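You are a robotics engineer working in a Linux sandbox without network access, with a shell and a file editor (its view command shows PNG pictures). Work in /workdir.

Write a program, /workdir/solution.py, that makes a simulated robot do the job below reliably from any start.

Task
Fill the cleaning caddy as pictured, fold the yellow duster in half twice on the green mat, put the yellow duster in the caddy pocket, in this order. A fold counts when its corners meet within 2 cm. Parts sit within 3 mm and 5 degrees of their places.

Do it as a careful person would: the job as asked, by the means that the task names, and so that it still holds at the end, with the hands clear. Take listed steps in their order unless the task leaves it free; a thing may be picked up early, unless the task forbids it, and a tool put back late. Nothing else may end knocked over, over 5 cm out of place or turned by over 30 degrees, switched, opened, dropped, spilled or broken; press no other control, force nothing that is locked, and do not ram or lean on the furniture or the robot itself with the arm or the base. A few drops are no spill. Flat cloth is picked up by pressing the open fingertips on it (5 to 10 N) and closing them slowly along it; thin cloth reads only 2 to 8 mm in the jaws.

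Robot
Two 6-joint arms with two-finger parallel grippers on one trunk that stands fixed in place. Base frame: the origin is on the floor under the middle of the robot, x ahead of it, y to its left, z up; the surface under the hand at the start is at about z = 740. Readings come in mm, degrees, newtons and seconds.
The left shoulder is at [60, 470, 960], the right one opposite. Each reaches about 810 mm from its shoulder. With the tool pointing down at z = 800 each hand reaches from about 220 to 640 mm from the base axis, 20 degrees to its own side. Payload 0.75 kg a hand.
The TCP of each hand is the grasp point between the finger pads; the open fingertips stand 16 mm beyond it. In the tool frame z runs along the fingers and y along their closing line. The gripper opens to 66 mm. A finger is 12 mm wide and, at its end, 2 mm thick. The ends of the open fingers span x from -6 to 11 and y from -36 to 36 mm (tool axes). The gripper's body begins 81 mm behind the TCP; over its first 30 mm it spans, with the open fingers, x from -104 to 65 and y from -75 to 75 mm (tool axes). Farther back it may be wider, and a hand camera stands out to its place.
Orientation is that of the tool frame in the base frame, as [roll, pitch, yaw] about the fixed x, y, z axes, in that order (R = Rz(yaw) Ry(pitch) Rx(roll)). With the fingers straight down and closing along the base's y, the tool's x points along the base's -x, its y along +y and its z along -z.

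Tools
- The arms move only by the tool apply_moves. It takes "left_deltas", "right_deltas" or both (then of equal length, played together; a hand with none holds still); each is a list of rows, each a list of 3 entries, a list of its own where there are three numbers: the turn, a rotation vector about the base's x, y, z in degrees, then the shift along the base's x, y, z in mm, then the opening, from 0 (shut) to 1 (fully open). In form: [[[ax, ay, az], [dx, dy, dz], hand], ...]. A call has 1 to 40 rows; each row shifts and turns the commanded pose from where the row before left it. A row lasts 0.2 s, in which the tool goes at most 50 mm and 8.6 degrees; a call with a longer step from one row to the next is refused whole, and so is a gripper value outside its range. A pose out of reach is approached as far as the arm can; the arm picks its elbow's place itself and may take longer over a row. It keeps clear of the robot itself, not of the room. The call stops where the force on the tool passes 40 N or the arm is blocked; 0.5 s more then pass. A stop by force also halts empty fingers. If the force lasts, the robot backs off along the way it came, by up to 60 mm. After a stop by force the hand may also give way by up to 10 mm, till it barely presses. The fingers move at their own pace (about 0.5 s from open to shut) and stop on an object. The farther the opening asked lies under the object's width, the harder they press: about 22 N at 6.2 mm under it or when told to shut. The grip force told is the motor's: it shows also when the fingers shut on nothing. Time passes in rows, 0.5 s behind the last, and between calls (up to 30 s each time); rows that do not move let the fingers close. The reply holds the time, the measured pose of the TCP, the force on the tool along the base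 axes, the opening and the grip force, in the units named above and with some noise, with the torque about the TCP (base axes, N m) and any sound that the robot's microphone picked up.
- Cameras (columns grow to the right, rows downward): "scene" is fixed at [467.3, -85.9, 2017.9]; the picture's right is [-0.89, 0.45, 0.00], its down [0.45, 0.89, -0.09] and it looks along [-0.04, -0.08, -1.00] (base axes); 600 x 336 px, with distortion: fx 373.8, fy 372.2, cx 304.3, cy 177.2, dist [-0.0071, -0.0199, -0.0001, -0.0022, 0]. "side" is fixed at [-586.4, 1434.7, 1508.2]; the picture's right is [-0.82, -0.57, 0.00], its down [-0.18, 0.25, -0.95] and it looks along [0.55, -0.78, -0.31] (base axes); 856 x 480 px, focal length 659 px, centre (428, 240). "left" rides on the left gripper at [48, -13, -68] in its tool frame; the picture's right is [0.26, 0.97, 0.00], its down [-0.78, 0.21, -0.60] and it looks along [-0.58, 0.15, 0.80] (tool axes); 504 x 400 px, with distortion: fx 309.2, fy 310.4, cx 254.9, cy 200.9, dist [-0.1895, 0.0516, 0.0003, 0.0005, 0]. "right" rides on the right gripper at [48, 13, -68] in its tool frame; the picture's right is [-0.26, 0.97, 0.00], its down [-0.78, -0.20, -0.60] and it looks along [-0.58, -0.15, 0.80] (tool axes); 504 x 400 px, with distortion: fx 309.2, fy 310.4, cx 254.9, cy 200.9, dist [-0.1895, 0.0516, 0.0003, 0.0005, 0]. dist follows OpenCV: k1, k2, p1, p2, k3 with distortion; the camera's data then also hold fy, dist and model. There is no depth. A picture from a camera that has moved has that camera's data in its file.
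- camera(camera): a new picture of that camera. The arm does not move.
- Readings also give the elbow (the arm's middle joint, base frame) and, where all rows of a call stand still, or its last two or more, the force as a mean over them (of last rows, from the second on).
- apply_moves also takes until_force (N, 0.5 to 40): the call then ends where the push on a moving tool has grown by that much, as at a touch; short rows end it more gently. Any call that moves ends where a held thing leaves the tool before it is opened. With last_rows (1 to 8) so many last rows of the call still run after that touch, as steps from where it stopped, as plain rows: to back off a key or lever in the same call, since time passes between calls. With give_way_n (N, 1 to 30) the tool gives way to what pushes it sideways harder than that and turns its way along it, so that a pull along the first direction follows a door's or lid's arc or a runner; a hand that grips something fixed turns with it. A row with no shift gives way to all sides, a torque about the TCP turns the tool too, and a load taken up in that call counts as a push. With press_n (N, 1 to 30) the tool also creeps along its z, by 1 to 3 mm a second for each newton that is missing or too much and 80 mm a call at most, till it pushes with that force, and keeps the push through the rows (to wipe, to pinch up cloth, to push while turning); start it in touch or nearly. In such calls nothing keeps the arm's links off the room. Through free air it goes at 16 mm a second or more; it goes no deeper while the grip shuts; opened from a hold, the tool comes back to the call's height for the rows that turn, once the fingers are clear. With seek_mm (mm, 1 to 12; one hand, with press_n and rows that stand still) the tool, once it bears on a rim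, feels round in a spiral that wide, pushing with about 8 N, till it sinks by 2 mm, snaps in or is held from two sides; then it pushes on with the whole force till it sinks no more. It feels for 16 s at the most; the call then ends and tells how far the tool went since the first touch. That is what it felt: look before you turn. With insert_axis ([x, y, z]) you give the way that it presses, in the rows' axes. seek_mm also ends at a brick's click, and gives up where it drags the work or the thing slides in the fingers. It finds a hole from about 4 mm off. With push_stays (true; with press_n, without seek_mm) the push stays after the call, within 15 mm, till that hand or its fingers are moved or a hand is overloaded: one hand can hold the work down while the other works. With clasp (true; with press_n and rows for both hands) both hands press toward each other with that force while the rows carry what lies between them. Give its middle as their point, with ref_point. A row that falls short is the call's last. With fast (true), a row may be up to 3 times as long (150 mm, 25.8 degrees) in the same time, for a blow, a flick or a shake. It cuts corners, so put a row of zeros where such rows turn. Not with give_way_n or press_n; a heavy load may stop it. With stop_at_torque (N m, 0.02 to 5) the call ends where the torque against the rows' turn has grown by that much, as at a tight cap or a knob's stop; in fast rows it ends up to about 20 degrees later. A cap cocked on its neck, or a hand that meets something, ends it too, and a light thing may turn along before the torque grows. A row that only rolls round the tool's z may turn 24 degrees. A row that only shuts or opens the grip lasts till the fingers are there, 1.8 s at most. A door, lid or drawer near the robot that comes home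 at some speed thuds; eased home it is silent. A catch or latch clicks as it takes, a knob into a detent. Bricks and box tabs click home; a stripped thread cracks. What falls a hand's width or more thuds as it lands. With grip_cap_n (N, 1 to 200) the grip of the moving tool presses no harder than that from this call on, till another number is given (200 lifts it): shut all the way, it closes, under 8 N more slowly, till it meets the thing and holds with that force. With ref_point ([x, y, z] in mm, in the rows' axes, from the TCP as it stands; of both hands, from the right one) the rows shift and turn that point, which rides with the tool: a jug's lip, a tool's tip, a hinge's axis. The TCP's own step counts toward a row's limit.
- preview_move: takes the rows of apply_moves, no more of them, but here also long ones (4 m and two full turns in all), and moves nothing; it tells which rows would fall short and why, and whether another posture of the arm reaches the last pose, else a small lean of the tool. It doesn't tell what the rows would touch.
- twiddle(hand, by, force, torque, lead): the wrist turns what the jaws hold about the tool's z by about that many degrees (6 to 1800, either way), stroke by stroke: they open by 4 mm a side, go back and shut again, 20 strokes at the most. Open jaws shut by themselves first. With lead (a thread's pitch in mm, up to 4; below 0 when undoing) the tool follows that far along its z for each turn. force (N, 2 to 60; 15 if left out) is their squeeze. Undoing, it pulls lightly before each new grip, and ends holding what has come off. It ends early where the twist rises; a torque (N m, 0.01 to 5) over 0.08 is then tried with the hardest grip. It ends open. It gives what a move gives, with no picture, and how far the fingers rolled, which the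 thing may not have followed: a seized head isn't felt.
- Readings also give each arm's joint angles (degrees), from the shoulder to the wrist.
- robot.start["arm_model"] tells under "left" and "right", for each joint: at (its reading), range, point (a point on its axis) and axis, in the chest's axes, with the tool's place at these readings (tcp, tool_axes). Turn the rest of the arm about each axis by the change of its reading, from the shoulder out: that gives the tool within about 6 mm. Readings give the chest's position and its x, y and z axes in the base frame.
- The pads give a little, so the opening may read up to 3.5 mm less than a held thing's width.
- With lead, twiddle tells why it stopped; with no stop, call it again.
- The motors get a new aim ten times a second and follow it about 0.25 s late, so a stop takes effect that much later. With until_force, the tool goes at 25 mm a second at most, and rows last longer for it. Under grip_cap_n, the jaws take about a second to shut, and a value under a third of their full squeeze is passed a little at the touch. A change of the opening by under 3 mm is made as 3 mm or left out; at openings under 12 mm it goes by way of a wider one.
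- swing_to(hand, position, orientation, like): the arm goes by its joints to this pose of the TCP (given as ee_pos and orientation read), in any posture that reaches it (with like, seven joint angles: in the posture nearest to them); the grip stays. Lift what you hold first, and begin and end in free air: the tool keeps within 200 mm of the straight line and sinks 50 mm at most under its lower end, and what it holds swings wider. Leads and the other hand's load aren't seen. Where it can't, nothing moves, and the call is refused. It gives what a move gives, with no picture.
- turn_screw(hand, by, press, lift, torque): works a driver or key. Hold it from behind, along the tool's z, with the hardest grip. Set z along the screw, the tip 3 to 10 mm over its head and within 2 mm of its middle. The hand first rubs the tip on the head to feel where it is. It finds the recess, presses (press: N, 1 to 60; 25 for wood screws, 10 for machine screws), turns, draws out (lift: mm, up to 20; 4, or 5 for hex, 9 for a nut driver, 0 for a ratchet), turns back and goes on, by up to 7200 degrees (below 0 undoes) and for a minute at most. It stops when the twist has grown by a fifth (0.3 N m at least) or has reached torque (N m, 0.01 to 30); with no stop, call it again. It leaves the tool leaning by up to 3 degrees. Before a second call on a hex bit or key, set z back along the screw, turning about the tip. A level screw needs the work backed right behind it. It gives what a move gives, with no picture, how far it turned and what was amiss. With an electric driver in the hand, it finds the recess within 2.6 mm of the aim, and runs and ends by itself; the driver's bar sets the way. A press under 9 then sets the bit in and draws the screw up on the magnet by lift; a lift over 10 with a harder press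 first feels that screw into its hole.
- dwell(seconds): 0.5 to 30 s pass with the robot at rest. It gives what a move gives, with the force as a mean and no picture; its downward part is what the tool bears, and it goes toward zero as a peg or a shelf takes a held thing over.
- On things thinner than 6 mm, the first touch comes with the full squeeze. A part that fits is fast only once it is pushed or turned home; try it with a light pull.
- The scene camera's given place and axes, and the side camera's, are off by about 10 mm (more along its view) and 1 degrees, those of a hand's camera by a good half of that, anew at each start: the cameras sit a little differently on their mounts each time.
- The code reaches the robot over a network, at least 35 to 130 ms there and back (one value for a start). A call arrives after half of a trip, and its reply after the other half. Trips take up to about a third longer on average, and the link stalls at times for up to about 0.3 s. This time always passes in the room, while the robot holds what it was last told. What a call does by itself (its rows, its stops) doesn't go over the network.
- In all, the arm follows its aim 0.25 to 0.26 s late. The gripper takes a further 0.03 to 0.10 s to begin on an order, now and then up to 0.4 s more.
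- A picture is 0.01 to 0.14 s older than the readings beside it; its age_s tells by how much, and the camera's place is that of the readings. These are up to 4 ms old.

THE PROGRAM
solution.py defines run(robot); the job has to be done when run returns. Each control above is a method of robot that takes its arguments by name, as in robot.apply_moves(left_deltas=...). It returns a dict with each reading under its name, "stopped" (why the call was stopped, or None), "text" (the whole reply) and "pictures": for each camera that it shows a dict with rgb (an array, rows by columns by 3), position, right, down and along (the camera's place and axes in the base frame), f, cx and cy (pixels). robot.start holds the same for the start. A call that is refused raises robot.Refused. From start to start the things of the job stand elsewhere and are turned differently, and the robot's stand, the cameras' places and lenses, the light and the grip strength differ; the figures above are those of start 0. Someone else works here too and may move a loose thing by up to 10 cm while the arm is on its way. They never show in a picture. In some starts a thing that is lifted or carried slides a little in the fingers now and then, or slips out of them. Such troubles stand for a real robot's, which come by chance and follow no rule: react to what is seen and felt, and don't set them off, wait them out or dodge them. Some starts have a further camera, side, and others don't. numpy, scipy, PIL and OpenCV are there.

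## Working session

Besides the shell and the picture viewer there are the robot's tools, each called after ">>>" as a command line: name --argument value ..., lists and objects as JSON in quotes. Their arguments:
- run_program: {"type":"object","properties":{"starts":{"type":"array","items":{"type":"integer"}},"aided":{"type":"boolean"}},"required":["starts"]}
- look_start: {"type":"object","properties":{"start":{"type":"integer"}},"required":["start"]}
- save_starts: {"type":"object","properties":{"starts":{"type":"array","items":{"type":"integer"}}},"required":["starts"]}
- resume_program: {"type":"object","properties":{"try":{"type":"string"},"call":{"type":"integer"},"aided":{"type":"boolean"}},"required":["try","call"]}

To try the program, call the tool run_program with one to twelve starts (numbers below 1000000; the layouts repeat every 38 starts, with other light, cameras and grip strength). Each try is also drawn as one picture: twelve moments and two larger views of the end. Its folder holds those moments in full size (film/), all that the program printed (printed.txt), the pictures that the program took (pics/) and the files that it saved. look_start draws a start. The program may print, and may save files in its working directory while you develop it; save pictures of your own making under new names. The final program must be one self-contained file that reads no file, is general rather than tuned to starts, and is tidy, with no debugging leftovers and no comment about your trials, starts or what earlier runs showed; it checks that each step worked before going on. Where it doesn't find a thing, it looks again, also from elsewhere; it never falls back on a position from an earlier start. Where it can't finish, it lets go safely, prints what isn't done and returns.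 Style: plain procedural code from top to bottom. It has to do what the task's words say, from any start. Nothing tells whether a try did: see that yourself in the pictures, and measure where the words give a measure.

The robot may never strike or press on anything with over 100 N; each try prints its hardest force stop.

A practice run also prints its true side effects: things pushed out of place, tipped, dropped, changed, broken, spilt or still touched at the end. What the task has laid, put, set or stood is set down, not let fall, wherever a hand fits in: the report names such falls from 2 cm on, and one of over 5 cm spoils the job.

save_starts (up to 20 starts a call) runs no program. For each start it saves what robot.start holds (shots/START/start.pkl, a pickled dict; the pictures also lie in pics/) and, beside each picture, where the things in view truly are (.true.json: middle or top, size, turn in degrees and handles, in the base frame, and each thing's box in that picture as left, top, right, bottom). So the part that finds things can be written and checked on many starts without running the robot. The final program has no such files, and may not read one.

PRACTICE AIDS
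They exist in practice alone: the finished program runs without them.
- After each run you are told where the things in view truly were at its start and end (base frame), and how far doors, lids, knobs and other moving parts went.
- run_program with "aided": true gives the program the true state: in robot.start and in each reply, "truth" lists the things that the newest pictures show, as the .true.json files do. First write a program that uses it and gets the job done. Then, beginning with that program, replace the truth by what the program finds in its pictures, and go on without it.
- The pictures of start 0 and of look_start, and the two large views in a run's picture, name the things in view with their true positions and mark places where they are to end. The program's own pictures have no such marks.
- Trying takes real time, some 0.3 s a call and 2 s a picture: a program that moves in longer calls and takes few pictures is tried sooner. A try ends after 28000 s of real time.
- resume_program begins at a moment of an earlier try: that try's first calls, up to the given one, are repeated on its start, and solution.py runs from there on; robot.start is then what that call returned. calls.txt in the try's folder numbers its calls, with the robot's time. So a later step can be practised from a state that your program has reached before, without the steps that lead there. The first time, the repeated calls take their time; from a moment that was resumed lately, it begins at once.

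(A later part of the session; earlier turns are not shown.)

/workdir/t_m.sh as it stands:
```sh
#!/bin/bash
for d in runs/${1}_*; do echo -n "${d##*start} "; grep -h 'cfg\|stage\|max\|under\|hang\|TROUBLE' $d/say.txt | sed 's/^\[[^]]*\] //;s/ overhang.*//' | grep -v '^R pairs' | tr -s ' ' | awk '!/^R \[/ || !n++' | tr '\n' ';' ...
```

View /tmp/v.png

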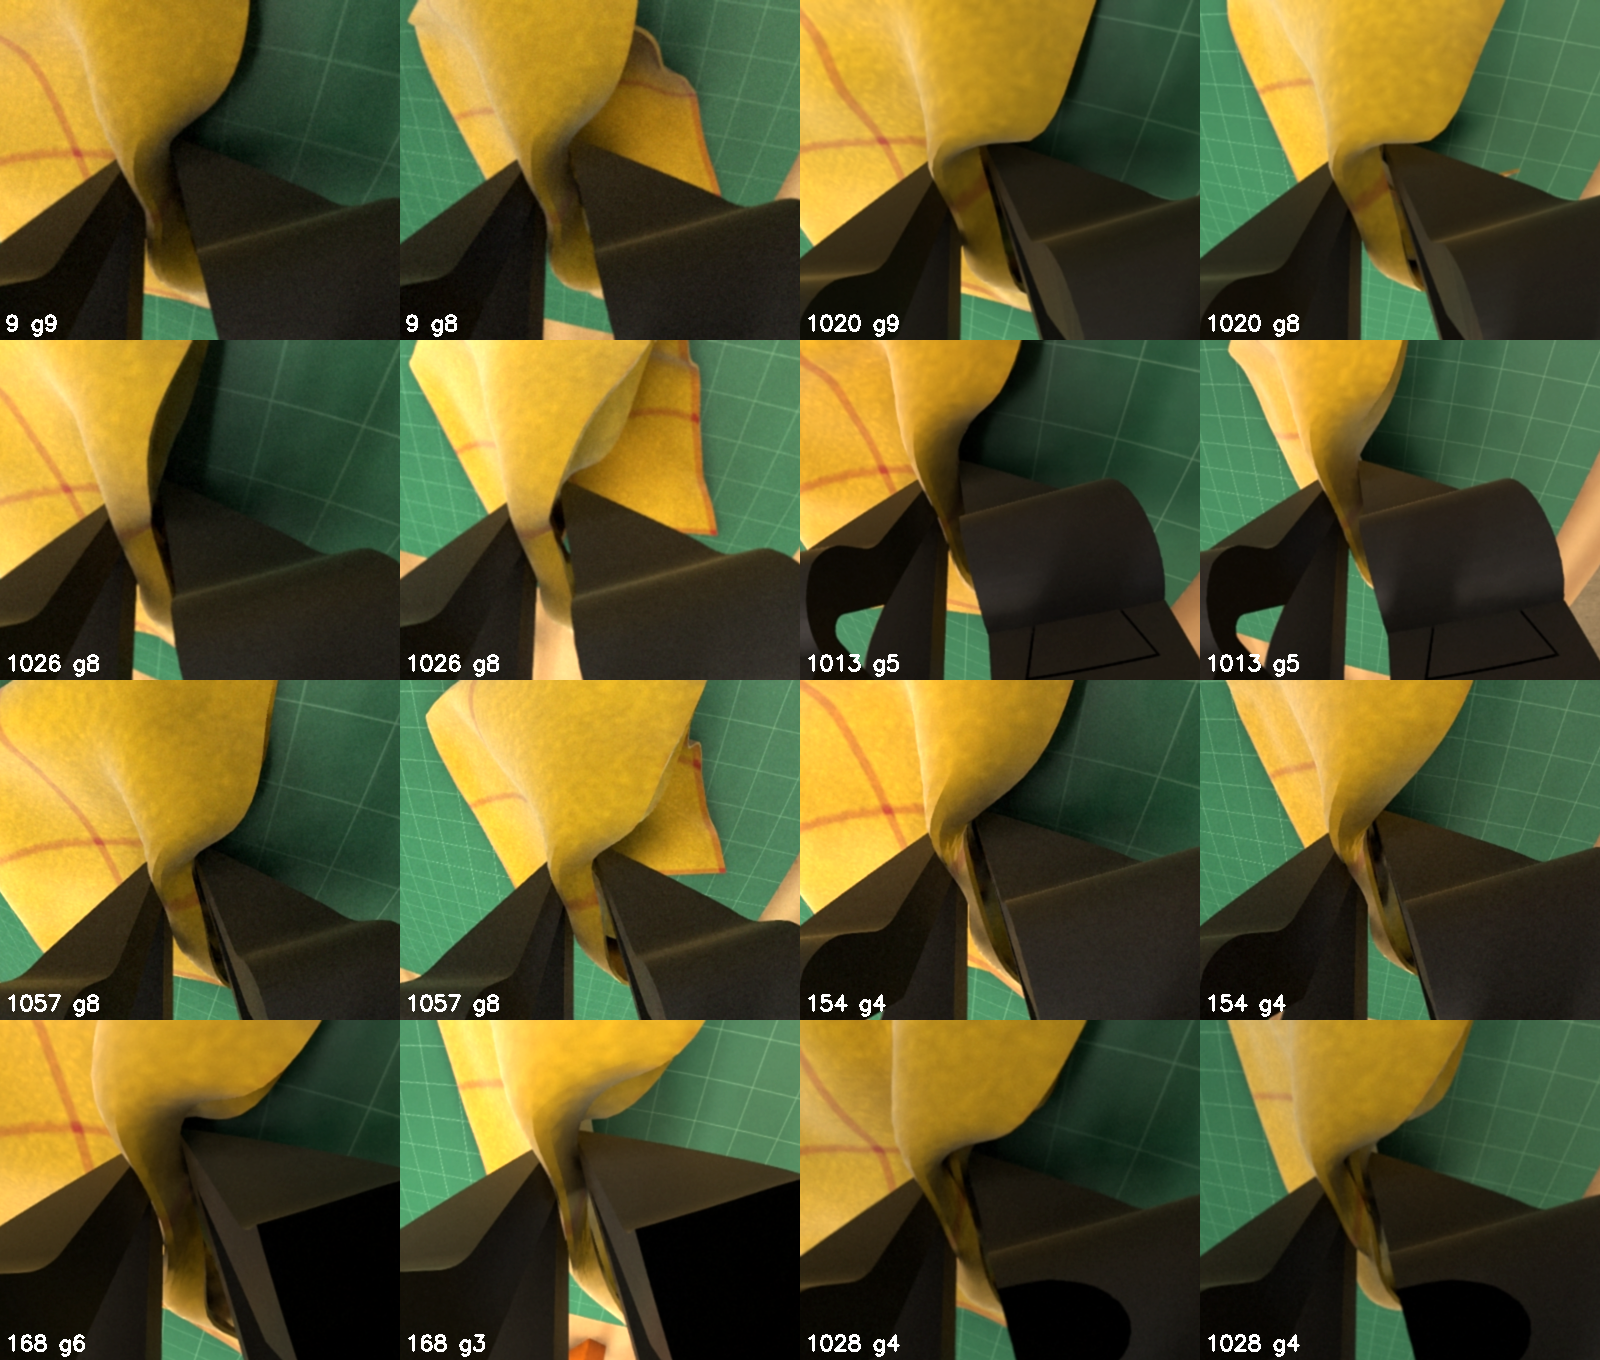

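```bash
cd /workdir; for r in 048 049 050 051 052 053 054 055 056 057; do echo "=== $r"; D=$(ls -d runs/${r}_* | head -1); awk '/^def experiment/,0' $D/solution.py | grep -v '^$' | head -12 | cut -c1-200;  awk '/^def put_in_pocket/{c=6} c-->0' $D/solution.py | cut -c1-170; for d in runs/${r}_*; do echo -n "${d##*start} "; grep -h 'cfg\|max' $d/say.txt | sed 's/^\[[^]]*\] //;s/ overhang.*//' | grep -v '^R pairs' | tr -s ' ' | tr '\n' ';' | cut -c1-150; echo; done | grep -v '^$'; done 2>/dev/null | cut -c1-200
```

```text
=== 048
def experiment(bot):
    LIMIT[0] = 400
    k = STARTS.index(START) % 3
    CFG['leans2'] = (50, 25)
    CFG['drape'] = ((196, 150, 0, 15), (176, 120, 0, 15), (112, 104, .2, 20), (52, 60, .8, 30), (12, 14, 1, 30), (0, 11, 1, 30))
    CFG['leans1'] = [(30, 25), (45, 25), (60, 25)][k]
    quick_bearings(bot)
    say('cfg', k)
    persist(lambda: advance_duster(bot), lambda: free_hands(bot), 5)
STARTS = [154, 155, 162, 168, 170, 175, 0, 1, 7, 19, 22, 9]
def put_in_pocket(bot, duster):
    """Carry the folded duster by all four corners, so that they stay together."""
    outward = unit(duster['left'] - duster['away'])
    reach = duster['outline'] @ outward
    apex = duster['outline'][reach > reach.max() - 12].mean(0) - 4 * np.cross(UP, outward)
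    held = at_height(apex + outward * (reach.max() - apex @ outward - CORNER_BITE), MAT_TOP + 3)
0 cfg 0;R [18 22 21] [-18 -11 -23] z748 max 31;R [ 7 16 17] [-24 -10 -16] z764 max 31;R [ 9 17 16] [-25 -11 -15] z766 max 32;
1 cfg 1;R [11 4 7] [-12 4 -12] z749 max 17;R3 [3 4 2] [-24 -3 -14] z761 max 24;R [3 4 2] [-24 -3 -14] z761 max 24;
154 cfg 0;R [18 12 26] [-16 2 -27] z746 max 38;R3 [12 9 25] [-29 -2 -26] z759 max 38;R [12 9 25] [-29 -2 -26] z759 max 38;
155 cfg 1;R [ 7 10 10] [ -4 -1 -11] z749 max 16;R3 [ 0 10 9] [-20 -7 -14] z767 max 26;R [ 0 10 9] [-20 -7 -14] z767 max 26;
162 cfg 2;R [20 23 28] [-11 -3 -21] z747 max 35;
168 cfg 0;R [16 17 6] [-17 -6 -5] z749 max 23;R [ 0 -3 -4] [-24 -8 -7] z761 max 24;
170 cfg 1;R [3 9 1] [2 3 0] z749 max 9;
175 cfg 2;R [ 6 12 2] [-9 -4 -3] z749 max 13;R3 [ 1 13 5] [-16 0 3] z757 max 22;R [ 1 13 5] [-16 0 3] z757 max 22;
19 cfg 0;R [13 17 16] [-16 -7 -16] z748 max 23;R3 [18 17 7] [-23 -10 -16] z752 max 29;R [18 17 7] [-23 -10 -16] z752 max 29;
22 cfg 1;R [ 4 -2 4] [-5 16 -4] z749 max 22;R3 [ 4 -5 -2] [-6 13 1] z755 max 21;R [ 4 -5 -2] [-6 13 1] z755 max 21;
7 cfg 2;R [17 19 21] [ -6 -1 -16] z747 max 27;R3 [11 20 24] [-25 -14 -26] z760 max 36;R [11 20 24] [-25 -14 -26] z760 max 36;
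9 cfg 2;R [16 20 19] [-14 -4 -17] z748 max 26;R [ 6 17 20] [-23 -9 -18] z763 max 33;R [ 6 19 23] [-27 -13 -16] z765 max 35;
=== 049
def experiment(bot):
    LIMIT[0] = 400
    k = STARTS.index(START) % 4
    CFG['leans2'] = (50, 25)
    CFG['drape'] = ((196, 150, 0, 15), (176, 120, 0, 15), (112, 104, .2, 20), (52, 60, .8, 30), (12, 14, 1, 30), (0, 11, 1, 30))
    CFG['leans1'], CFG['inset'] = [((15, 25), 9), ((15, 25), 13), ((40, 25), 12), ((40, 25), 16)][k]
    quick_bearings(bot)
    say('cfg', k)
    persist(lambda: advance_duster(bot), lambda: free_hands(bot), 4)
STARTS = [154, 155, 162, 168, 170, 175, 0, 1, 7, 19, 22, 9]
def put_in_pocket(bot, duster):
    """Carry the folded duster by all four corners, so that they stay together."""
    outward = unit(duster['left'] - duster['away'])
    reach = duster['outline'] @ outward
    apex = duster['outline'][reach > reach.max() - 12].mean(0) - 4 * np.cross(UP, outward)
    held = at_height(apex + outward * (reach.max() - apex @ outward - CORNER_BITE), MAT_TOP + 3)
0 cfg 2;R [ 2 10 2] [-5 -7 -8] z749 max 13;R3 [-3 6 -4] [-9 -6 -7] z762 max 17;R [-3 6 -4] [-9 -6 -7] z762 max 17;
1 cfg 3;R [ 6 10 2] [-6 -4 -6] z749 max 11;R3 [ 3 7 -3] [-15 -8 -7] z759 max 16;R [ 3 7 -3] [-15 -8 -7] z759 max 16;
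154 cfg 0;R [ 6 14 7] [-8 -3 -4] z749 max 14;R3 [ 5 13 3] [-14 -5 -7] z756 max 15;R [ 5 13 3] [-14 -5 -7] z756 max 15;
155 cfg 1;R [1 9 0] [-2 -3 -1] z749 max 10;R3 [-1 7 1] [-14 -6 -5] z767 max 21;R [-1 7 1] [-14 -6 -5] z767 max 21;
162 cfg 2;R [ 5 10 1] [-5 1 -1] z749 max 11;R3 [ 1 10 3] [-18 -3 -1] z764 max 24;R [ 1 10 3] [-18 -3 -1] z764 max 24;
168 cfg 3;R [ 8 12 5] [-6 2 -2] z749 max 12;R [ 9 11 4] [-7 -2 -1] z760 max 18;
170 cfg 0;R [ 5 10 0] [-5 2 3] z749 max 11;R3 [ 4 9 -5] [-14 1 -2] z759 max 18;R [ 4 9 -5] [-14 1 -2] z759 max 18;
175 cfg 1;R [3 9 1] [-1 -5 -2] z749 max 11;R3 [ 7 10 -3] [-9 -7 -5] z755 max 15;R [ 7 10 -3] [-9 -7 -5] z755 max 15;
19 cfg 1;R [ 6 11 5] [-4 -3 -3] z749 max 12;R3 [-4 10 1] [-18 -3 -4] z764 max 25;R [-4 10 1] [-18 -3 -4] z764 max 25;
22 cfg 2;R [ 6 11 4] [-5 -2 -2] z749 max 12;R3 [-5 1 -2] [-9 -4 -5] z752 max 10;R [-5 1 -2] [-9 -4 -5] z752 max 10;
7 cfg 0;R [ 9 13 5] [-12 -4 -7] z749 max 15;R3 [2 9 0] [-19 -6 -2] z763 max 23;R [2 9 0] [-19 -6 -2] z763 max 23;
9 cfg 3;R [4 8 6] [-4 -2 -4] z749 max 9;R3 [ 3 10 7] [-20 -8 -6] z755 max 20;R [ 3 10 7] [-20 -8 -6] z755 max 20;
=== 050
def experiment(bot):
    LIMIT[0] = 400
    k = STARTS.index(START) % 4
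    CFG['bite'], CFG['wiggle'] = [(41, (20, 36)), (41, (28, 42)), (31, None), (33, (22, 34))][k]
    quick_bearings(bot)
    say('cfg', k)
    persist(lambda: advance_duster(bot), lambda: free_hands(bot), 4)
STARTS = [168, 155, 162, 154, 170, 175, 0, 1, 7, 19, 22, 9]
def put_in_pocket(bot, duster):
    """Carry the folded duster by all four corners, so that they stay together."""
    outward = unit(duster['left'] - duster['away'])
    reach = duster['outline'] @ outward
    apex = duster['outline'][reach > reach.max() - 12].mean(0) - CFG['lat'] * np.cross(UP, outward)
    held = at_height(apex + outward * (reach.max() - apex @ outward - CFG['bite']), MAT_TOP + 3)
0 cfg 2;R [ 6 10 3] [-4 -2 -2] z749 max 11;R [5 9 4] [-4 0 -1] z757 max 17;R3 [ 9 12 4] [-12 -1 -1] z758 max 16;
1 cfg 3;R [ 4 10 3] [-2 1 -1] z749 max 10;R [ 4 11 3] [-4 0 -2] z761 max 18;R3 [2 9 4] [-17 -6 -6] z766 max 22;
154 cfg 3;R [ 6 11 5] [-3 -5 -8] z749 max 12;R3 [ 2 10 5] [-15 -11 -11] z760 max 18;R [ 2 10 5] [-15 -11 -11] z760 max 18;
155 cfg 1;R [ 7 11 4] [-10 -9 -6] z749 max 15;R3 [11 14 8] [-4 3 5] z757 max 15;R [11 14 8] [-4 3 5] z757 max 15;
162 cfg 2;R [ 7 10 3] [-6 1 -1] z749 max 10;R [ 0 10 -2] [-13 1 -4] z772 max 29;R3 [28 38 29] [-37 -26 -24] z758 max 47;
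168 cfg 0;R [ 5 11 4] [-5 0 -4] z749 max 11;R3 [-6 6 2] [-16 -8 -13] z766 max 23;R [-6 6 2] [-16 -8 -13] z766 max 23;
170 cfg 0;R [10 12 4] [-5 -3 -5] z749 max 13;R3 [ 7 14 11] [-9 4 3] z763 max 19;R [ 7 14 11] [-9 4 3] z763 max 19;
175 cfg 1;R [5 9 2] [-5 -3 -5] z749 max 10;R3 [10 11 1] [-12 -9 -10] z760 max 19;R [10 11 1] [-12 -9 -10] z760 max 19;
19 cfg 1;R [27 11 1] [-24 -1 -3] z749 max 36;
22 cfg 2;R [ 8 12 8] [-5 2 -4] z749 max 12;R [5 7 2] [-7 -4 -7] z771 max 29;
7 cfg 0;R [ 6 11 4] [-7 0 -2] z749 max 12;R3 [ 2 12 5] [-19 -7 -7] z765 max 23;R [ 2 12 5] [-19 -7 -7] z765 max 23;
9 cfg 3;R [ 7 11 5] [-8 -2 -4] z749 max 12;R [ 8 11 4] [-10 -4 -4] z762 max 22;R3 [29 37 28] [-38 -26 -26] z757 max 48;
=== 051
def experiment(bot):
    LIMIT[0] = 400
    k = STARTS.index(START) % 4
    W = [(32, 45), (25, 37)]
    CFG['bite'], CFG['wiggle'], CFG['end'], CFG['h'] = [(45, W, 25, 42), (45, W, -35, 42), (45, [], -35, 25), (52, [(38, 52), (29, 43)], 25, 42)][k]
    quick_bearings(bot)
    say('cfg', k)
    persist(lambda: advance_duster(bot), lambda: free_hands(bot), 4)
STARTS = [168, 155, 162, 154, 170, 175, 0, 1, 7, 19, 22, 9]
def put_in_pocket(bot, duster):
    """Carry the folded duster by all four corners, so that they stay together."""
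    outward = unit(duster['left'] - duster['away'])
    reach = duster['outline'] @ outward
    apex = duster['outline'][reach > reach.max() - 12].mean(0) - CFG['lat'] * np.cross(UP, outward)
    held = at_height(apex + outward * (reach.max() - apex @ outward - CFG['bite']), MAT_TOP + 3)
0 cfg 2;R [ 3 10 4] [-7 -3 -6] z749 max 11;R3 [ 2 6 -4] [-14 -8 -10] z757 max 15;R [ 2 6 -4] [-14 -8 -10] z757 max 15;
1 cfg 3;R [ 8 12 3] [-8 -4 -5] z749 max 13;R [2 8 4] [-16 -6 -4] z750 max 16;R3 [ 5 12 3] [-29 -12 -10] z756 max 29;
154 cfg 3;R [ 6 14 7] [-1 0 -2] z749 max 14;R3 [ 3 18 -2] [-24 -4 -24] z756 max 29;R [ 3 18 -2] [-24 -4 -24] z756 max 29;
155 cfg 1;R [ 3 10 3] [-4 -1 -2] z749 max 10;R3 [ 2 10 8] [-24 -15 -15] z754 max 24;R [ 2 10 8] [-24 -15 -15] z754 max 24;
162 cfg 2;R [ 9 13 8] [-7 -1 -5] z749 max 13;R3 [ 7 16 9] [-22 -13 -16] z756 max 23;R [ 7 16 9] [-22 -13 -16] z756 max 23;
168 cfg 0;R [ 9 14 8] [-8 -1 -4] z749 max 14;R3 [-3 9 12] [-16 -6 -7] z756 max 20;R [-3 9 12] [-16 -6 -7] z756 max 20;
170 cfg 0;R [ 8 12 7] [-6 -2 -4] z749 max 13;R3 [ 5 11 9] [-25 -15 -16] z756 max 25;R [ 5 11 9] [-25 -15 -16] z756 max 25;
175 cfg 1;R [4 9 1] [-5 -8 -6] z749 max 12;R3 [-1 10 4] [-13 -15 -13] z759 max 20;R [-1 10 4] [-13 -15 -13] z759 max 20;
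19 cfg 1;R [ 6 10 2] [-5 1 -2] z749 max 11;R3 [10 17 8] [-22 -13 -12] z763 max 24;R [10 17 8] [-22 -13 -12] z763 max 24;
22 cfg 2;R [ 6 11 5] [-8 -1 -5] z749 max 11;R3 [ 2 11 9] [-21 -8 -10] z758 max 21;R [ 2 11 9] [-21 -8 -10] z758 max 21;
7 cfg 0;R [ 9 13 7] [-7 -2 -5] z750 max 14;R3 [11 15 14] [-21 -10 -3] z762 max 24;R [11 15 14] [-21 -10 -3] z762 max 24;
9 cfg 3;R [ 6 10 4] [-5 1 -2] z749 max 11;R3 [-3 10 6] [-16 2 2] z750 max 21;R [-3 10 6] [-16 2 2] z750 max 21;
=== 052
def experiment(bot):
    LIMIT[0] = 400
    k = STARTS.index(START) % 4
    CFG['cap'] = [2, 4, 8, -9][k]
    quick_bearings(bot)
    say('cfg', k)
    persist(lambda: advance_duster(bot), lambda: free_hands(bot), 4)
STARTS = [168, 155, 162, 154, 170, 175, 0, 1, 7, 19, 22, 9]
def put_in_pocket(bot, duster):
    """Carry the folded duster by all four corners, so that they stay together."""
    outward = unit(duster['left'] - duster['away'])
    reach = duster['outline'] @ outward
    apex = duster['outline'][reach > reach.max() - 12].mean(0) - CFG['lat'] * np.cross(UP, outward)
    held = at_height(apex + outward * (reach.max() - apex @ outward - CFG['bite']), MAT_TOP + 3)
0 cfg 2;R [3 8 2] [-6 -6 -7] z749 max 10;R3 [ 8 12 2] [-17 -9 -9] z762 max 19;R [ 8 12 2] [-17 -9 -9] z762 max 19;
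1 cfg 3;R [ 5 10 3] [ 0 -1 -3] z749 max 10;R [-1 10 5] [-6 -1 -3] z758 max 17;
154 cfg 3;R [ 5 11 5] [-5 0 -6] z749 max 12;R [ 0 10 6] [-12 -6 -4] z756 max 16;
155 cfg 1;R [4 8 3] [ 4 4 -1] z750 max 10;R3 [-1 6 1] [-1 4 4] z763 max 17;R [-1 6 1] [-1 4 4] z763 max 17;
162 cfg 2;R [ 6 10 4] [-5 1 -6] z749 max 11;R3 [ 6 16 12] [-27 -13 -13] z757 max 28;R [ 6 16 12] [-27 -13 -13] z757 max 28;
168 cfg 0;R [ 6 12 9] [-2 2 -3] z749 max 12;R [-5 10 6] [-11 2 -11] z753 max 20;
170 cfg 0;R [ 8 12 7] [-7 -1 -6] z750 max 12;R3 [ 7 14 11] [-23 -13 -15] z762 max 24;R [ 7 14 11] [-23 -13 -15] z762 max 24;
175 cfg 1;R [ 5 10 0] [-6 -2 -2] z749 max 11;R3 [-3 5 -2] [-19 -8 -8] z764 max 20;R [-3 5 -2] [-19 -8 -8] z764 max 20;
19 cfg 1;R [11 14 7] [-13 -5 -7] z749 max 17;R3 [ 9 15 11] [-25 -12 -13] z760 max 26;R [ 9 15 11] [-25 -12 -13] z760 max 26;
22 cfg 2;R [12 16 9] [-6 -3 -6] z749 max 16;R3 [ 7 17 11] [-15 -4 -5] z761 max 20;R [ 7 17 11] [-15 -4 -5] z761 max 20;
7 cfg 0;R [ 7 12 4] [-8 0 -3] z749 max 12;R3 [2 9 0] [-19 -11 -10] z760 max 19;R [2 9 0] [-19 -11 -10] z760 max 19;
9 cfg 3;R [ 7 14 5] [-6 -4 -5] z749 max 15;R [ 3 12 9] [-9 -6 0] z758 max 18;
=== 053
def experiment(bot):
    LIMIT[0] = 400
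    k = STARTS.index(START) % 4
    CFG['s1'], CFG['b1'], CFG['tn'], CFG['tf'], CFG['lat'], CFG['bite'] = [(3, 1.5, -2, -5.5, 0, 36), (0, 2.5, -2, -5.5, -1, 36), (3, 0, 0, -3.5, 1, 38), (0, 0, 0, 0, 6, 41)][k]
    quick_bearings(bot)
    say('cfg', k)
    persist(lambda: advance_duster(bot), lambda: free_hands(bot), 3)
STARTS = [168, 155, 162, 154, 170, 175, 0, 1, 7, 19, 22, 9]
def put_in_pocket(bot, duster):
    """Carry the folded duster by all four corners, so that they stay together."""
    outward = unit(duster['left'] - duster['away'])
    reach = duster['outline'] @ outward
    apex = duster['outline'][reach > reach.max() - 12].mean(0) - CFG['lat'] * np.cross(UP, outward)
    held = at_height(apex + outward * (reach.max() - apex @ outward - CFG['bite']), MAT_TOP + 3)
0 cfg 2;R [ 9 12 5] [-7 -9 -9] z750 max 15;R3 [ 4 11 5] [-18 -13 -11] z762 max 22;
1 cfg 3;R [ 9 13 5] [-7 -4 -7] z749 max 14;R3 [ 3 11 5] [-17 -5 -3] z763 max 21;
154 cfg 3;R [ 6 13 4] [-6 -5 -7] z749 max 14;R3 [11 15 8] [-16 -10 -9] z761 max 20;
155 cfg 1;R [ 5 12 3] [-7 -4 -4] z749 max 13;
162 cfg 2;R [3 9 6] [-1 6 -1] z749 max 11;
168 cfg 0;R [ 6 10 2] [ 0 1 -1] z749 max 11;R3 [-1 15 12] [-10 -9 -13] z756 max 18;
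170 cfg 0;R [ 3 12 4] [-7 -9 -9] z750 max 15;R3 [ 5 10 2] [-7 -4 -6] z762 max 15;
175 cfg 1;R [2 9 3] [-2 -2 -4] z749 max 10;R3 [6 9 4] [-10 -9 -8] z757 max 15;
19 cfg 1;R [ 9 14 9] [-13 -6 -8] z749 max 16;
22 cfg 2;R [ 8 11 4] [-4 1 -4] z749 max 12;R3 [ 9 16 12] [-18 -8 -10] z761 max 21;
7 cfg 0;R [3 8 2] [1 5 2] z749 max 10;
9 cfg 3;R [ 3 10 3] [-1 1 -1] z749 max 11;R3 [ 2 13 8] [-19 -9 -7] z762 max 20;
=== 054
9 
=== 055
22 
=== 056
def experiment(bot):
    LIMIT[0] = 400
    k = STARTS.index(START) % 4
    CFG.update([dict(swing=-45, lat=20, bite=38), dict(swing=-22, lat=10, bite=40), dict(swing=25, lat=-3, bite=44), dict(lat=5, stage=[11, 16, 24])][k])
    quick_bearings(bot)
    say('cfg', k)
    persist(lambda: advance_duster(bot), lambda: free_hands(bot), 3)
STARTS = [3, 155, 162, 154, 170, 175, 0, 1, 7, 19, 22, 9]
def put_in_pocket(bot, duster):
    """Carry the folded duster by all four corners, so that they stay together."""
    outward = unit(duster['left'] - duster['away'])
    reach = duster['outline'] @ outward
    apex = duster['outline'][reach > reach.max() - 12].mean(0) - CFG['lat'] * np.cross(UP, outward)
    held = at_height(apex + outward * (reach.max() - apex @ outward - CFG['bite']), MAT_TOP + 3)
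0 cfg 2;
1 cfg 3;R [ 9 13 6] [-10 0 -6] z749 max 13;R3 [ 4 6 -7] [-16 1 -6] z755 max 17;
154 cfg 3;R [10 12 7] [-9 -1 -7] z749 max 13;R3 [-1 8 5] [-17 1 -1] z763 max 24;
155 cfg 1;R [ 5 10 5] [-3 -4 -6] z750 max 11;R3 [ 6 17 12] [-22 -10 -11] z760 max 23;
162 cfg 2;R [ 8 10 5] [-4 1 -6] z749 max 11;R3 [7 7 2] [-12 -9 -14] z754 max 16;
170 cfg 0;R [ 7 12 4] [-7 -4 -6] z749 max 13;R3 [ 7 14 10] [-5 -2 -3] z754 max 14;
175 cfg 1;R [ 7 10 4] [-4 -2 -5] z749 max 11;R3 [14 17 11] [ 0 8 10] z754 max 18;
19 cfg 1;R [ 8 11 5] [-7 2 -5] z749 max 11;R3 [13 12 6] [-18 1 2] z754 max 22;
22 cfg 2;R [ 8 12 7] [-7 2 -4] z749 max 12;R3 [5 7 1] [-25 -9 -11] z761 max 25;
3 cfg 0;R [5 7 5] [-2 -3 -7] z749 max 10;R3 [1 4 6] [12 16 14] z763 max 19;
7 cfg 0;R [ 8 11 3] [-8 0 -1] z750 max 11;R3 [-3 -3 -6] [ 5 19 21] z752 max 22;
9 cfg 3;R [ 7 10 3] [-10 -2 -5] z749 max 13;R3 [ 3 13 5] [-23 -3 -3] z760 max 24;
=== 057
def experiment(bot):
    LIMIT[0] = 400
    k = STARTS.index(START) % 4
    CFG['h'] = 30
    CFG.update([dict(swing=-45, lat=76, bite=40), dict(swing=-45, lat=48, bite=38), dict(swing=45, lat=-70, bite=43), dict(swing=45, lat=-42, bite=43)][k])
    quick_bearings(bot)
    say('cfg', k)
    persist(lambda: advance_duster(bot), lambda: free_hands(bot), 4)
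STARTS = [3, 155, 162, 154, 170, 175, 2, 1, 7, 19, 22, 9]
def put_in_pocket(bot, duster):
    """Carry the folded duster by all four corners, so that they stay together."""
    outward = unit(duster['left'] - duster['away'])
    reach = duster['outline'] @ outward
    apex = duster['outline'][reach > reach.max() - 12].mean(0) - CFG['lat'] * np.cross(UP, outward)
    held = at_height(apex + outward * (reach.max() - apex @ outward - CFG['bite']), MAT_TOP + 3)
1 cfg 3;R [ 7 10 0] [-9 -2 -2] z749 max 12;R [ 6 10 4] [-9 1 -1] z751 max 11;
154 cfg 3;R [5 9 6] [ -5 0 -10] z749 max 13;R [ 6 3 -5] [-3 8 7] z753 max 17;
155 cfg 1;R [ 9 12 5] [-6 -6 -9] z749 max 14;R3 [30 31 26] [-22 -18 -20] z752 max 37;R [30 31 26] [-22 -18 -20] z752 max 37;
162 cfg 2;R [4 9 1] [-4 3 -1] z749 max 9;R3 [ 5 11 7] [-1 0 -4] z753 max 11;R [ 5 11 7] [-1 0 -4] z753 max 11;
170 cfg 0;R [ 7 11 6] [-5 -3 -6] z750 max 12;R [-1 7 2] [-6 -4 -5] z748 max 8;
175 cfg 1;R [ 7 11 5] [-4 2 -5] z749 max 12;R [11 16 12] [ -7 -5 -11] z765 max 27;
19 cfg 1;R [ 3 11 4] [-4 -5 -5] z749 max 12;R3 [2 7 4] [-6 -4 -6] z756 max 12;R [2 7 4] [-6 -4 -6] z756 max 12;
2 cfg 2;R [ 6 12 7] [-2 -4 -8] z749 max 13;R [6 6 0] [-7 -2 -3] z750 max 10;
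22 cfg 2;R [ 8 12 6] [-5 -2 -5] z749 max 13;R [ 8 8 -2] [-5 1 3] z748 max 14;
3 cfg 0;R [ 6 11 4] [-8 0 -2] z749 max 11;R [ -6 4 -64] [ -4 0 -97] z749 max 118;R3 [ 0 13 -71] [ -6 -11 -98] z752 max 121;
7 cfg 0;R [10 13 6] [-8 -2 -5] z749 max 14;R3 [-6 -1 -9] [91 97 96] z751 max 97;R [-6 -1 -9] [91 97 96] z751 max 97;
9 cfg 3;R [6 9 3] [-5 1 -3] z749 max 10;R [8 8 3] [-9 -1 3] z755 max 18;
```

```bash
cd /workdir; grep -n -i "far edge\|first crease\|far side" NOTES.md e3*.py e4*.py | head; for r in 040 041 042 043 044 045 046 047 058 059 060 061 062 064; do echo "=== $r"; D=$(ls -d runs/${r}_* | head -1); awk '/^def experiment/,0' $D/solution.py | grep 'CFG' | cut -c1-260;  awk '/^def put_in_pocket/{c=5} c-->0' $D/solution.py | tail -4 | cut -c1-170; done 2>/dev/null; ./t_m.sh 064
```

```text
=== 040
    """Carry the folded duster by all four corners, so that they stay together."""
    outward = unit(duster['left'] - duster['away'])
    reach = duster['outline'] @ outward
    apex = duster['outline'][reach > reach.max() - 12].mean(0) + CFG['lat'] * np.cross(UP, outward)
=== 041
    CFG.update(inset=22, tries=3)
    """Carry the folded duster by all four corners, so that they stay together."""
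    outward = unit(duster['left'] - duster['away'])
    reach = duster['outline'] @ outward
    apex = duster['outline'][reach > reach.max() - 12].mean(0) + CFG['lat'] * np.cross(UP, outward)
=== 042
    CFG.update(VARIANTS[k % 4], tries=3, sweep=(5, 8, 11)[k % 3])
    say('cfg', CFG['drag'], CFG['push'], CFG['sweep'])
    """Carry the folded duster by all four corners, so that they stay together."""
    outward = unit(duster['left'] - duster['away'])
    reach = duster['outline'] @ outward
    apex = duster['outline'][reach > reach.max() - 12].mean(0) + CFG['lat'] * np.cross(UP, outward)
=== 043
    """Carry the folded duster by all four corners, so that they stay together."""
    outward = unit(duster['left'] - duster['away'])
    reach = duster['outline'] @ outward
    apex = duster['outline'][reach > reach.max() - 12].mean(0) + CFG['lat'] * np.cross(UP, outward)
=== 044
    CFG.update(VARIANTS[k % 3], tries=3)
    """Carry the folded duster by all four corners, so that they stay together."""
    outward = unit(duster['left'] - duster['away'])
    reach = duster['outline'] @ outward
    apex = duster['outline'][reach > reach.max() - 12].mean(0) + CFG['lat'] * np.cross(UP, outward)
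=== 045
    CFG.update(VARIANTS[k % 3], tries=5, lean2=(25, 42)[k % 2])
    say('cfg', *VARIANTS[k % 3].values(), CFG['lean2'])
    """Carry the folded duster by all four corners, so that they stay together."""
    outward = rot_z(90 + wrap(heading(duster['left']) - 45, 90))[:, 0]
    reach = duster['outline'] @ outward
    apex = duster['outline'][reach > reach.max() - 12].mean(0) + CFG['lat'] * np.cross(UP, outward)
=== 046
    """Carry the folded duster by all four corners, so that they stay together."""
    outward = unit(duster['left'] - duster['away'])
    reach = duster['outline'] @ outward
    apex = duster['outline'][reach > reach.max() - 12].mean(0) - 4 * np.cross(UP, outward)
=== 047
        CFG['leans2'] = (50, 25)
        CFG['drape'] = ((196, 150, 0, 15), (176, 120, 0, 15), (112, 104, .2, 20), (52, 60, .8, 30), (12, 14, 1, 30), (0, 11, 1, 30))
        CFG['leans1'] = (-15, 25)
    """Carry the folded duster by all four corners, so that they stay together."""
    outward = unit(duster['left'] - duster['away'])
    reach = duster['outline'] @ outward
    apex = duster['outline'][reach > reach.max() - 12].mean(0) - 4 * np.cross(UP, outward)
=== 058
    CFG.update([dict(lean=3.5), dict(press=4), dict(skew=20, bite=41), dict(skew=30, lean=4, bite=39, gap=55)][k])
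    """Carry the folded duster by all four layers at the middle of its near edge, so that they stay together."""
    outward = -duster['away']
    held = at_height(edge_point(duster['outline'], duster['corners'][:2].mean(0) + (CFG['lat'] - .25 * CFG['skew']) * duster['left'], -outward, CFG['bite']), MAT_TOP + 3)
    plan = plan_pocketing(bot, held, outward, CFG['lean'])
=== 059
    CFG.update([dict(press=4), dict(press=4, lean=6, bite=47, gap=57), dict(press=5, bite=46, gap=54), dict(press=3, lean=6)][k])
    """Carry the folded duster by all four layers at the middle of its near edge, so that they stay together."""
    outward = -duster['away']
    held = at_height(edge_point(duster['outline'], duster['corners'][:2].mean(0) + (CFG['lat'] - .25 * CFG['skew']) * duster['left'], -outward, CFG['bite']), MAT_TOP + 3)
    plan = plan_pocketing(bot, held, outward, CFG['lean'])
=== 060
    CFG.update(bite=46, gap=54)
    CFG.update([dict(share=1, lean=6), dict(share=1, lean=8, peel=4), dict(share=.6, lean=6, press=5), dict(press=5)][k])
    """Carry the folded duster by all four layers at the middle of its near edge, so that they stay together."""
    outward = -duster['away']
    gap = CFG['gap']
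    inner = at_height(edge_point(duster['outline'], duster['corners'][:2].mean(0), -outward, CFG['bite']), MAT_TOP + 3)
=== 061
    CFG.update(bias=4, press=5)
    CFG.update([dict(bite=42, gap=51, lean=5.2), dict(bite=52, gap=60, lean=4.2)][k])
    """Carry the folded duster by all four layers at the middle of its near edge, so that they stay together."""
    outward = -duster['away']
    gap = CFG['gap']
    inner = at_height(edge_point(duster['outline'], duster['corners'][:2].mean(0) + CFG['lat'] * duster['left'], -outward, CFG['bite']), MAT_TOP + 3)
=== 062
    CFG.update(press=5)
    CFG.update([dict(bite=58, gap=66, lean=3.8), dict(bite=52, gap=60, lean=4.2)][k])
    """Carry the folded duster by all four layers at the middle of its near edge, so that they stay together."""
    outward = -duster['away']
    gap = CFG['gap']
    inner = at_height(edge_point(duster['outline'], duster['corners'][:2].mean(0) + CFG['lat'] * duster['left'], -outward, CFG['bite']), MAT_TOP + 3)
=== 064
    CFG.update(left=1, lat=(0, 15)[k], check=0)
    """Carry the folded duster by all four layers at the middle of its near edge, so that they stay together."""
    outward, middle = -duster['away'], duster['corners'][:2].mean(0)
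    if CFG['left']:  # DEV
        outward, middle = duster['left'], duster['corners'][[0, 3]].mean(0) - CFG['lat'] * duster['away']  # DEV
162 cfg 0;R [ 8 11 3] [-5 1 -3] z749 max 12;under 1.00 [70. 92. 88. 87.] 7.6;hang [-1. 19. 14. 9.] 7.4;R3 [10 14 9] [-11 -6 -5] z751 max 16;
168 cfg 0;R [ 9 14 7] [-7 -4 -6] z749 max 15;under 0.89 [71. 91. 89. 87.] 6.4;hang [-23. -8. -11. -10.] 6.2;R3 [15 20 18] [-14 -9 -8] z749 max 22;TROUBLE the duster does not lie neatly in the pocket;
170 cfg 0;R [ 8 12 5] [-6 -6 -8] z749 max 14;under 0.00 [ 1. 100. 101. 88.] 8.2;hang [-128. 26. 16. -8.] 3.9;R3 [11 13 12] [74 80 79] z753 max 81;
2 cfg 0;R [ 6 12 6] [-7 -3 -8] z749 max 13;under 1.00 [ 85. 110. 94. 82.] 4.4;hang [18. 33. 20. 17.] 4.2;R3 [ 6 12 8] [11 14 14] z753 max 18;
22 cfg 0;R [ 8 12 5] [-4 -1 -3] z749 max 12;under 1.00 [68. 88. 75. 75.] 8.3;hang [-4. 20. 8. 5.] 8.2;R3 [12 16 10] [-13 -7 -8] z751 max 18;
9 cfg 0;R [ 7 12 5] [-7 -7 -5] z749 max 14;under 1.00 [70. 78. 74. 74.] 6.7;hang [-4. 6. 2. 1.] 6.7;R3 [11 16 9] [-12 -8 -3] z752 max 18;
1 cfg 1;R [ 7 13 5] [-5 -3 -5] z749 max 13;under 0.96 [73. 85. 86. 81.] 7.6;hang [ 1. 18. 17. 12.] 7.3;R3 [11 17 9] [11 13 14] z750 max 21;
154 cfg 1;R [ 8 13 7] [-5 2 -1] z749 max 13;under 1.00 [73. 82. 77. 77.] 6.2;hang [ 1. 15. 9. 6.] 6.2;R3 [16 21 17] [-8 -2 -1] z758 max 22;
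155 cfg 1;R [3 9 2] [2 3 1] z749 max 9;under 1.00 [72. 84. 83. 80.] 8.6;hang [ 1. 16. 16. 11.] 7.3;R3 [4 8 5] [-5 -4 -4] z753 max 9;
175 cfg 1;R [ 6 11 4] [-4 0 -4] z749 max 11;under 1.00 [72. 77. 71. 73.] 6.3;hang [-1. 4. -1. 0.] 6.3;R3 [1 7 0] [ 7 8 11] z756 max 14;
19 cfg 1;R [4 9 2] [-4 -3 -1] z749 max 10;under 1.00 [70. 90. 88. 84.] 7.0;hang [ 2. 21. 17. 15.] 7.0;R3 [ 9 12 9] [-12 -9 -7] z751 max 16;
7 cfg 1;R [4 9 4] [-1 -2 -4] z750 max 10;under 1.00 [ 75. 105. 101. 85.] 5.1;hang [ 5. 32. 26. 12.] 5.1;R3 [15 19 14] [ 6 7 10] z760 max 20;
```

```bash
cd /workdir; D=$(ls -d runs/061_* | head -1); grep -n "bias" $D/solution.py | cut -c1-220; ./t_m.sh 061 | cut -c1-200; D=$(ls -d runs/053_* | head -1); grep -n "CFG\['\(s1\|b1\|tn\|tf\)'\]" $D/solution.py | cut -c1-240; D=$(ls -d runs/064_* | head -1); awk '/^def plan_pocketing/,/^def overhang/' $D/solution.py; for d in runs/064_*; do grep -h 'plan3' $d/say.txt; done
```

```text
1581:    bias = np.clip((pose(bot, 'right')[0] - over[0]) * .5, -1.5, 1.5)
1584:        move(bot, 'right', goal - bias, turned, 2)
1707:CFG = {'bite': 43, 'gap': 53, 'lat': 0, 'h': 30, 'press': 6.5, 'towards': 20, 'lean': 5, 'peel': 7, 'x2': -25, 'share': 0, 'bias': 0}  # DEV
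1943:    lip = at_height(edge_point(duster['outline'], duster['corners'][:2].mean(0) - CFG['bias'] * duster['left'], away, 12), MAT_TOP + 2)
2243:    CFG.update(bias=4, press=5)
162 cfg 0;R [4 9 4] [-3 2 -4] z749 max 10;under 0.39 [ 78. 101. 83. 81.];hang [10. 22. 15. 12.] 4.6;R3 [ 7 11 7] [ -5 -1 -11] z754 max 15;
168 cfg 0;R [ 8 13 8] [-6 -3 -6] z749 max 13;under 0.00 [ 1. 92. 69. 59.];TROUBLE the duster's lowest layer was not caught;
170 cfg 0;R [ 9 9 13] [ -4 0 -15] z749 max 21;under 0.18 [ 72. 103. 78. 79.];hang [-15. 12. 1. -8.] 4.1;R3 [18 32 34] [39 37 23] z756 max 50;
2 cfg 0;R [ 6 10 5] [ -1 -3 -13] z749 max 15;under 0.32 [52. 76. 56. 53.];hang [-16. 4. -12. -15.] 4.2;R3 [ 1 -19 -9] [-10 18 7] z757 max 35;
22 cfg 0;R [3 9 2] [-3 -1 -3] z749 max 9;under 0.19 [71. 83. 77. 75.];hang [-5. 12. 3. 5.] 4.5;R3 [ 7 14 10] [-5 -1 -7] z754 max 14;
9 cfg 0;R [ 9 11 5] [-3 -3 -7] z750 max 12;under 0.00 [ 1. 102. 98. 59.];TROUBLE the duster's lowest layer was not caught;
1 cfg 1;R [ 4 6 -1] [-2 3 1] z749 max 9;under 0.22 [ 62. 103. 71. 67.];hang [ 2. 35. 4. -1.] 4.2;R3 [14 16 16] [-4 1 -7] z753 max 18;
154 cfg 1;R [ 8 10 5] [-3 3 0] z749 max 10;under 0.09 [83. 96. 95. 92.];hang [ 8. 22. 22. 19.] 6.4;R3 [7 9 5] [4 8 5] z753 max 12;
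155 cfg 1;R [ 8 11 4] [-8 -7 -7] z749 max 13;under 0.08 [ 84. 100. 96. 92.];hang [12. 35. 30. 23.] 10.2;R3 [ 8 12 7] [-3 -3 -6] z754 max 12;
175 cfg 1;R [4 9 1] [-3 -2 -2] z749 max 10;under 0.21 [ 79. 100. 96. 85.];hang [-135. 27. 16. 4.] 7.9;R3 [-24 -1 9] [12 11 6] z749 max 34;
19 cfg 1;R [ 8 12 5] [-4 -2 -5] z749 max 13;under 0.06 [ 73. 116. 107. 99.];hang [ 9. 44. 36. 26.] 3.8;R3 [ 9 14 12] [-2 -2 -6] z753 max 15;
7 cfg 1;R [10 14 8] [-4 -3 -7] z750 max 14;under 0.25 [59. 93. 77. 70.];hang [-6. 21. 6. 4.] 8.4;R3 [10 12 9] [-7 0 -3] z753 max 12;
1932:    points = {hand: middle - SENSE[hand] * duster['left'] * (DUSTER_HALF - 9) + duster['away'] * (CFG['b1'] - SENSE[hand] * CFG['s1']) for hand in HANDS}
1945:    points = {hand: points[hand] + duster['left'] * t for hand, t in zip(HANDS, (CFG['tn'], CFG['tf']))}
2236:    CFG['s1'], CFG['b1'], CFG['tn'], CFG['tf'], CFG['lat'], CFG['bite'] = [(3, 1.5, -2, -5.5, 0, 36), (0, 2.5, -2, -5.5, -1, 36), (3, 0, 0, -3.5, 1, 38), (0, 0, 0, 0, 6, 41)][k]
def plan_pocketing(bot, held, outward):
    """Stations for pinching the folded duster's open edge, carrying it hanging and laying it along a side of the pocket."""
    pocket, across, best = bot['caddy'][0] + bot['caddy'][1] @ POCKET, heading(outward), (np.inf, None)
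    lifted = held - outward * 60 + (HANGING + 35) * UP
    # With the first lean the inner finger rests on the duster, and the outer one on the mat beside it.
    lifting = [(held + outward * EDGE_GAP / 2, across, 4.2, 0), (held - outward * 25 + 70 * UP, across, 15, 0),
               (lifted, across, 0, 30)]
    for askew in (0, -8, 8):
        for quarter in (0, 90, 180, 270):
            swing = wrap(heading(bot['caddy'][1][:, 0]) + quarter + askew - across)
            laying = [(pocket + rot_z(swing) @ outward * ahead + up * UP, across + swing, lean, 35) for ahead, up, lean in
                      ((-73, 162, 0), (-73, 120, 0), (-66, 88, 10), (-34, 78, 15), (4, 45, 20), (12, 37, 25), (22, 30, 25))]
            carrying = [(over_parts(bot, lifted + (laying[0][0] - lifted) * share), across + swing * share, 0, 35)
                        for share in (.2, .4, .6, .8)]
            cost, plan = plan_stations(bot, {'right': lifting + carrying + laying}, EDGE_GAP, 2)
            best = min(best, (cost + abs(swing) / 90, plan), key=lambda option: option[0])
        if best[1]:
            say('plan3 %.1f' % best[0], best[1]['right'][-1, 3:].round())  # DEV
            return best[1]
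    raise DeadEnd('the pocket is out of reach')


def drop_edge(bot, outward):
    """Open the right hand so that its outer finger leaves the duster's edge room to sink down."""
    p, R = pose(bot, 'right')
    follow(bot, {'right': [inverse('right', p + outward * aside, R) for aside in (8, 12, 12)]}, {'right': [.9]})
    move(bot, 'right', *raised('right', p + outward * 12, R, p[2] + 70), 8)


def put_in_pocket(bot, duster):
    """Carry the folded duster by all four layers at the middle of its near edge, so that they stay together."""
    outward, middle = -duster['away'], duster['corners'][:2].mean(0)
    if CFG['left']:  # DEV
        outward, middle = duster['left'], duster['corners'][[0, 3]].mean(0) - CFG['lat'] * duster['away']  # DEV
    held = at_height(edge_point(duster['outline'], middle, -outward, BITE), MAT_TOP + 3)
    plan = plan_pocketing(bot, held, outward)
    poise(bot, plan, EDGE_GAP)
    pinch(bot, plan, EDGE_GAP, EDGE_PRESS, np.r_[-outward * EDGE_GAP / 2, 0, 7, 0, 0])
    check_pinch(bot, 'right', 2)
    lead(bot, plan, slice(2))
    view, beneath = look(bot, 'right'), ground((4, -40), (25, -17), 2., 0) @ rot_z(heading(outward)).T
    if plan['right'][0, 6]:
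        beneath = 42 * outward - beneath
    bare = is_mat(sample(view['rgb'], project(view, at_height(held, MAT_TOP) + beneath))).mean()
    say('under %.2f' % bare, (true_corners(bot)[:, 2] - 742).round() if TRUTH else '', bot['right']['gap'])  # DEV
    if bare < .15 and CFG['check']:
        lead(bot, {'right': plan['right'][1::-1] + np.r_[6 * UP - 10 * outward, 0, 0, 0, 0]})
        drop_edge(bot, outward)
        raise Trouble("the duster's lowest layer was not caught")
    lead(bot, plan, slice(1, 8), 10)
    look(bot, 'right')  # DEV
    say('hang', (true_corners(bot)[:, 2] - tip_of(bot, 'right')[2]).round() if TRUTH else '', bot['right']['gap'])  # DEV
    lead(bot, plan, slice(7, None), 7)
    drop_edge(bot, rot_z(plan['right'][-1, 3])[:, 0])
    say('R3', corner_report(bot))  # DEV


def overhang(bot, points):
[34 127s] plan3 1.5 [91. 25.  0.  0.]
[36 126s] plan3 1.4 [97. 25.  0.  0.]
[35 129s] plan3 1.3 [103.  25.   0.   0.]
[34 127s] plan3 1.6 [83. 25.  0.  0.]
[35 124s] plan3 4.7 [93. 25. 24.  0.]
[35 126s] plan3 1.4 [97. 25.  0.  0.]
[36 134s] plan3 1.4 [92. 25.  0.  0.]
[35 129s] plan3 1.3 [98. 25.  0.  0.]
[35 128s] plan3 1.4 [97. 25.  0.  0.]
[39 133s] plan3 1.3 [103.  25.   0.   0.]
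[35 124s] plan3 1.4 [96. 25.  0.  0.]
[35 124s] plan3 1.8 [100.  25.   0.   0.]
```

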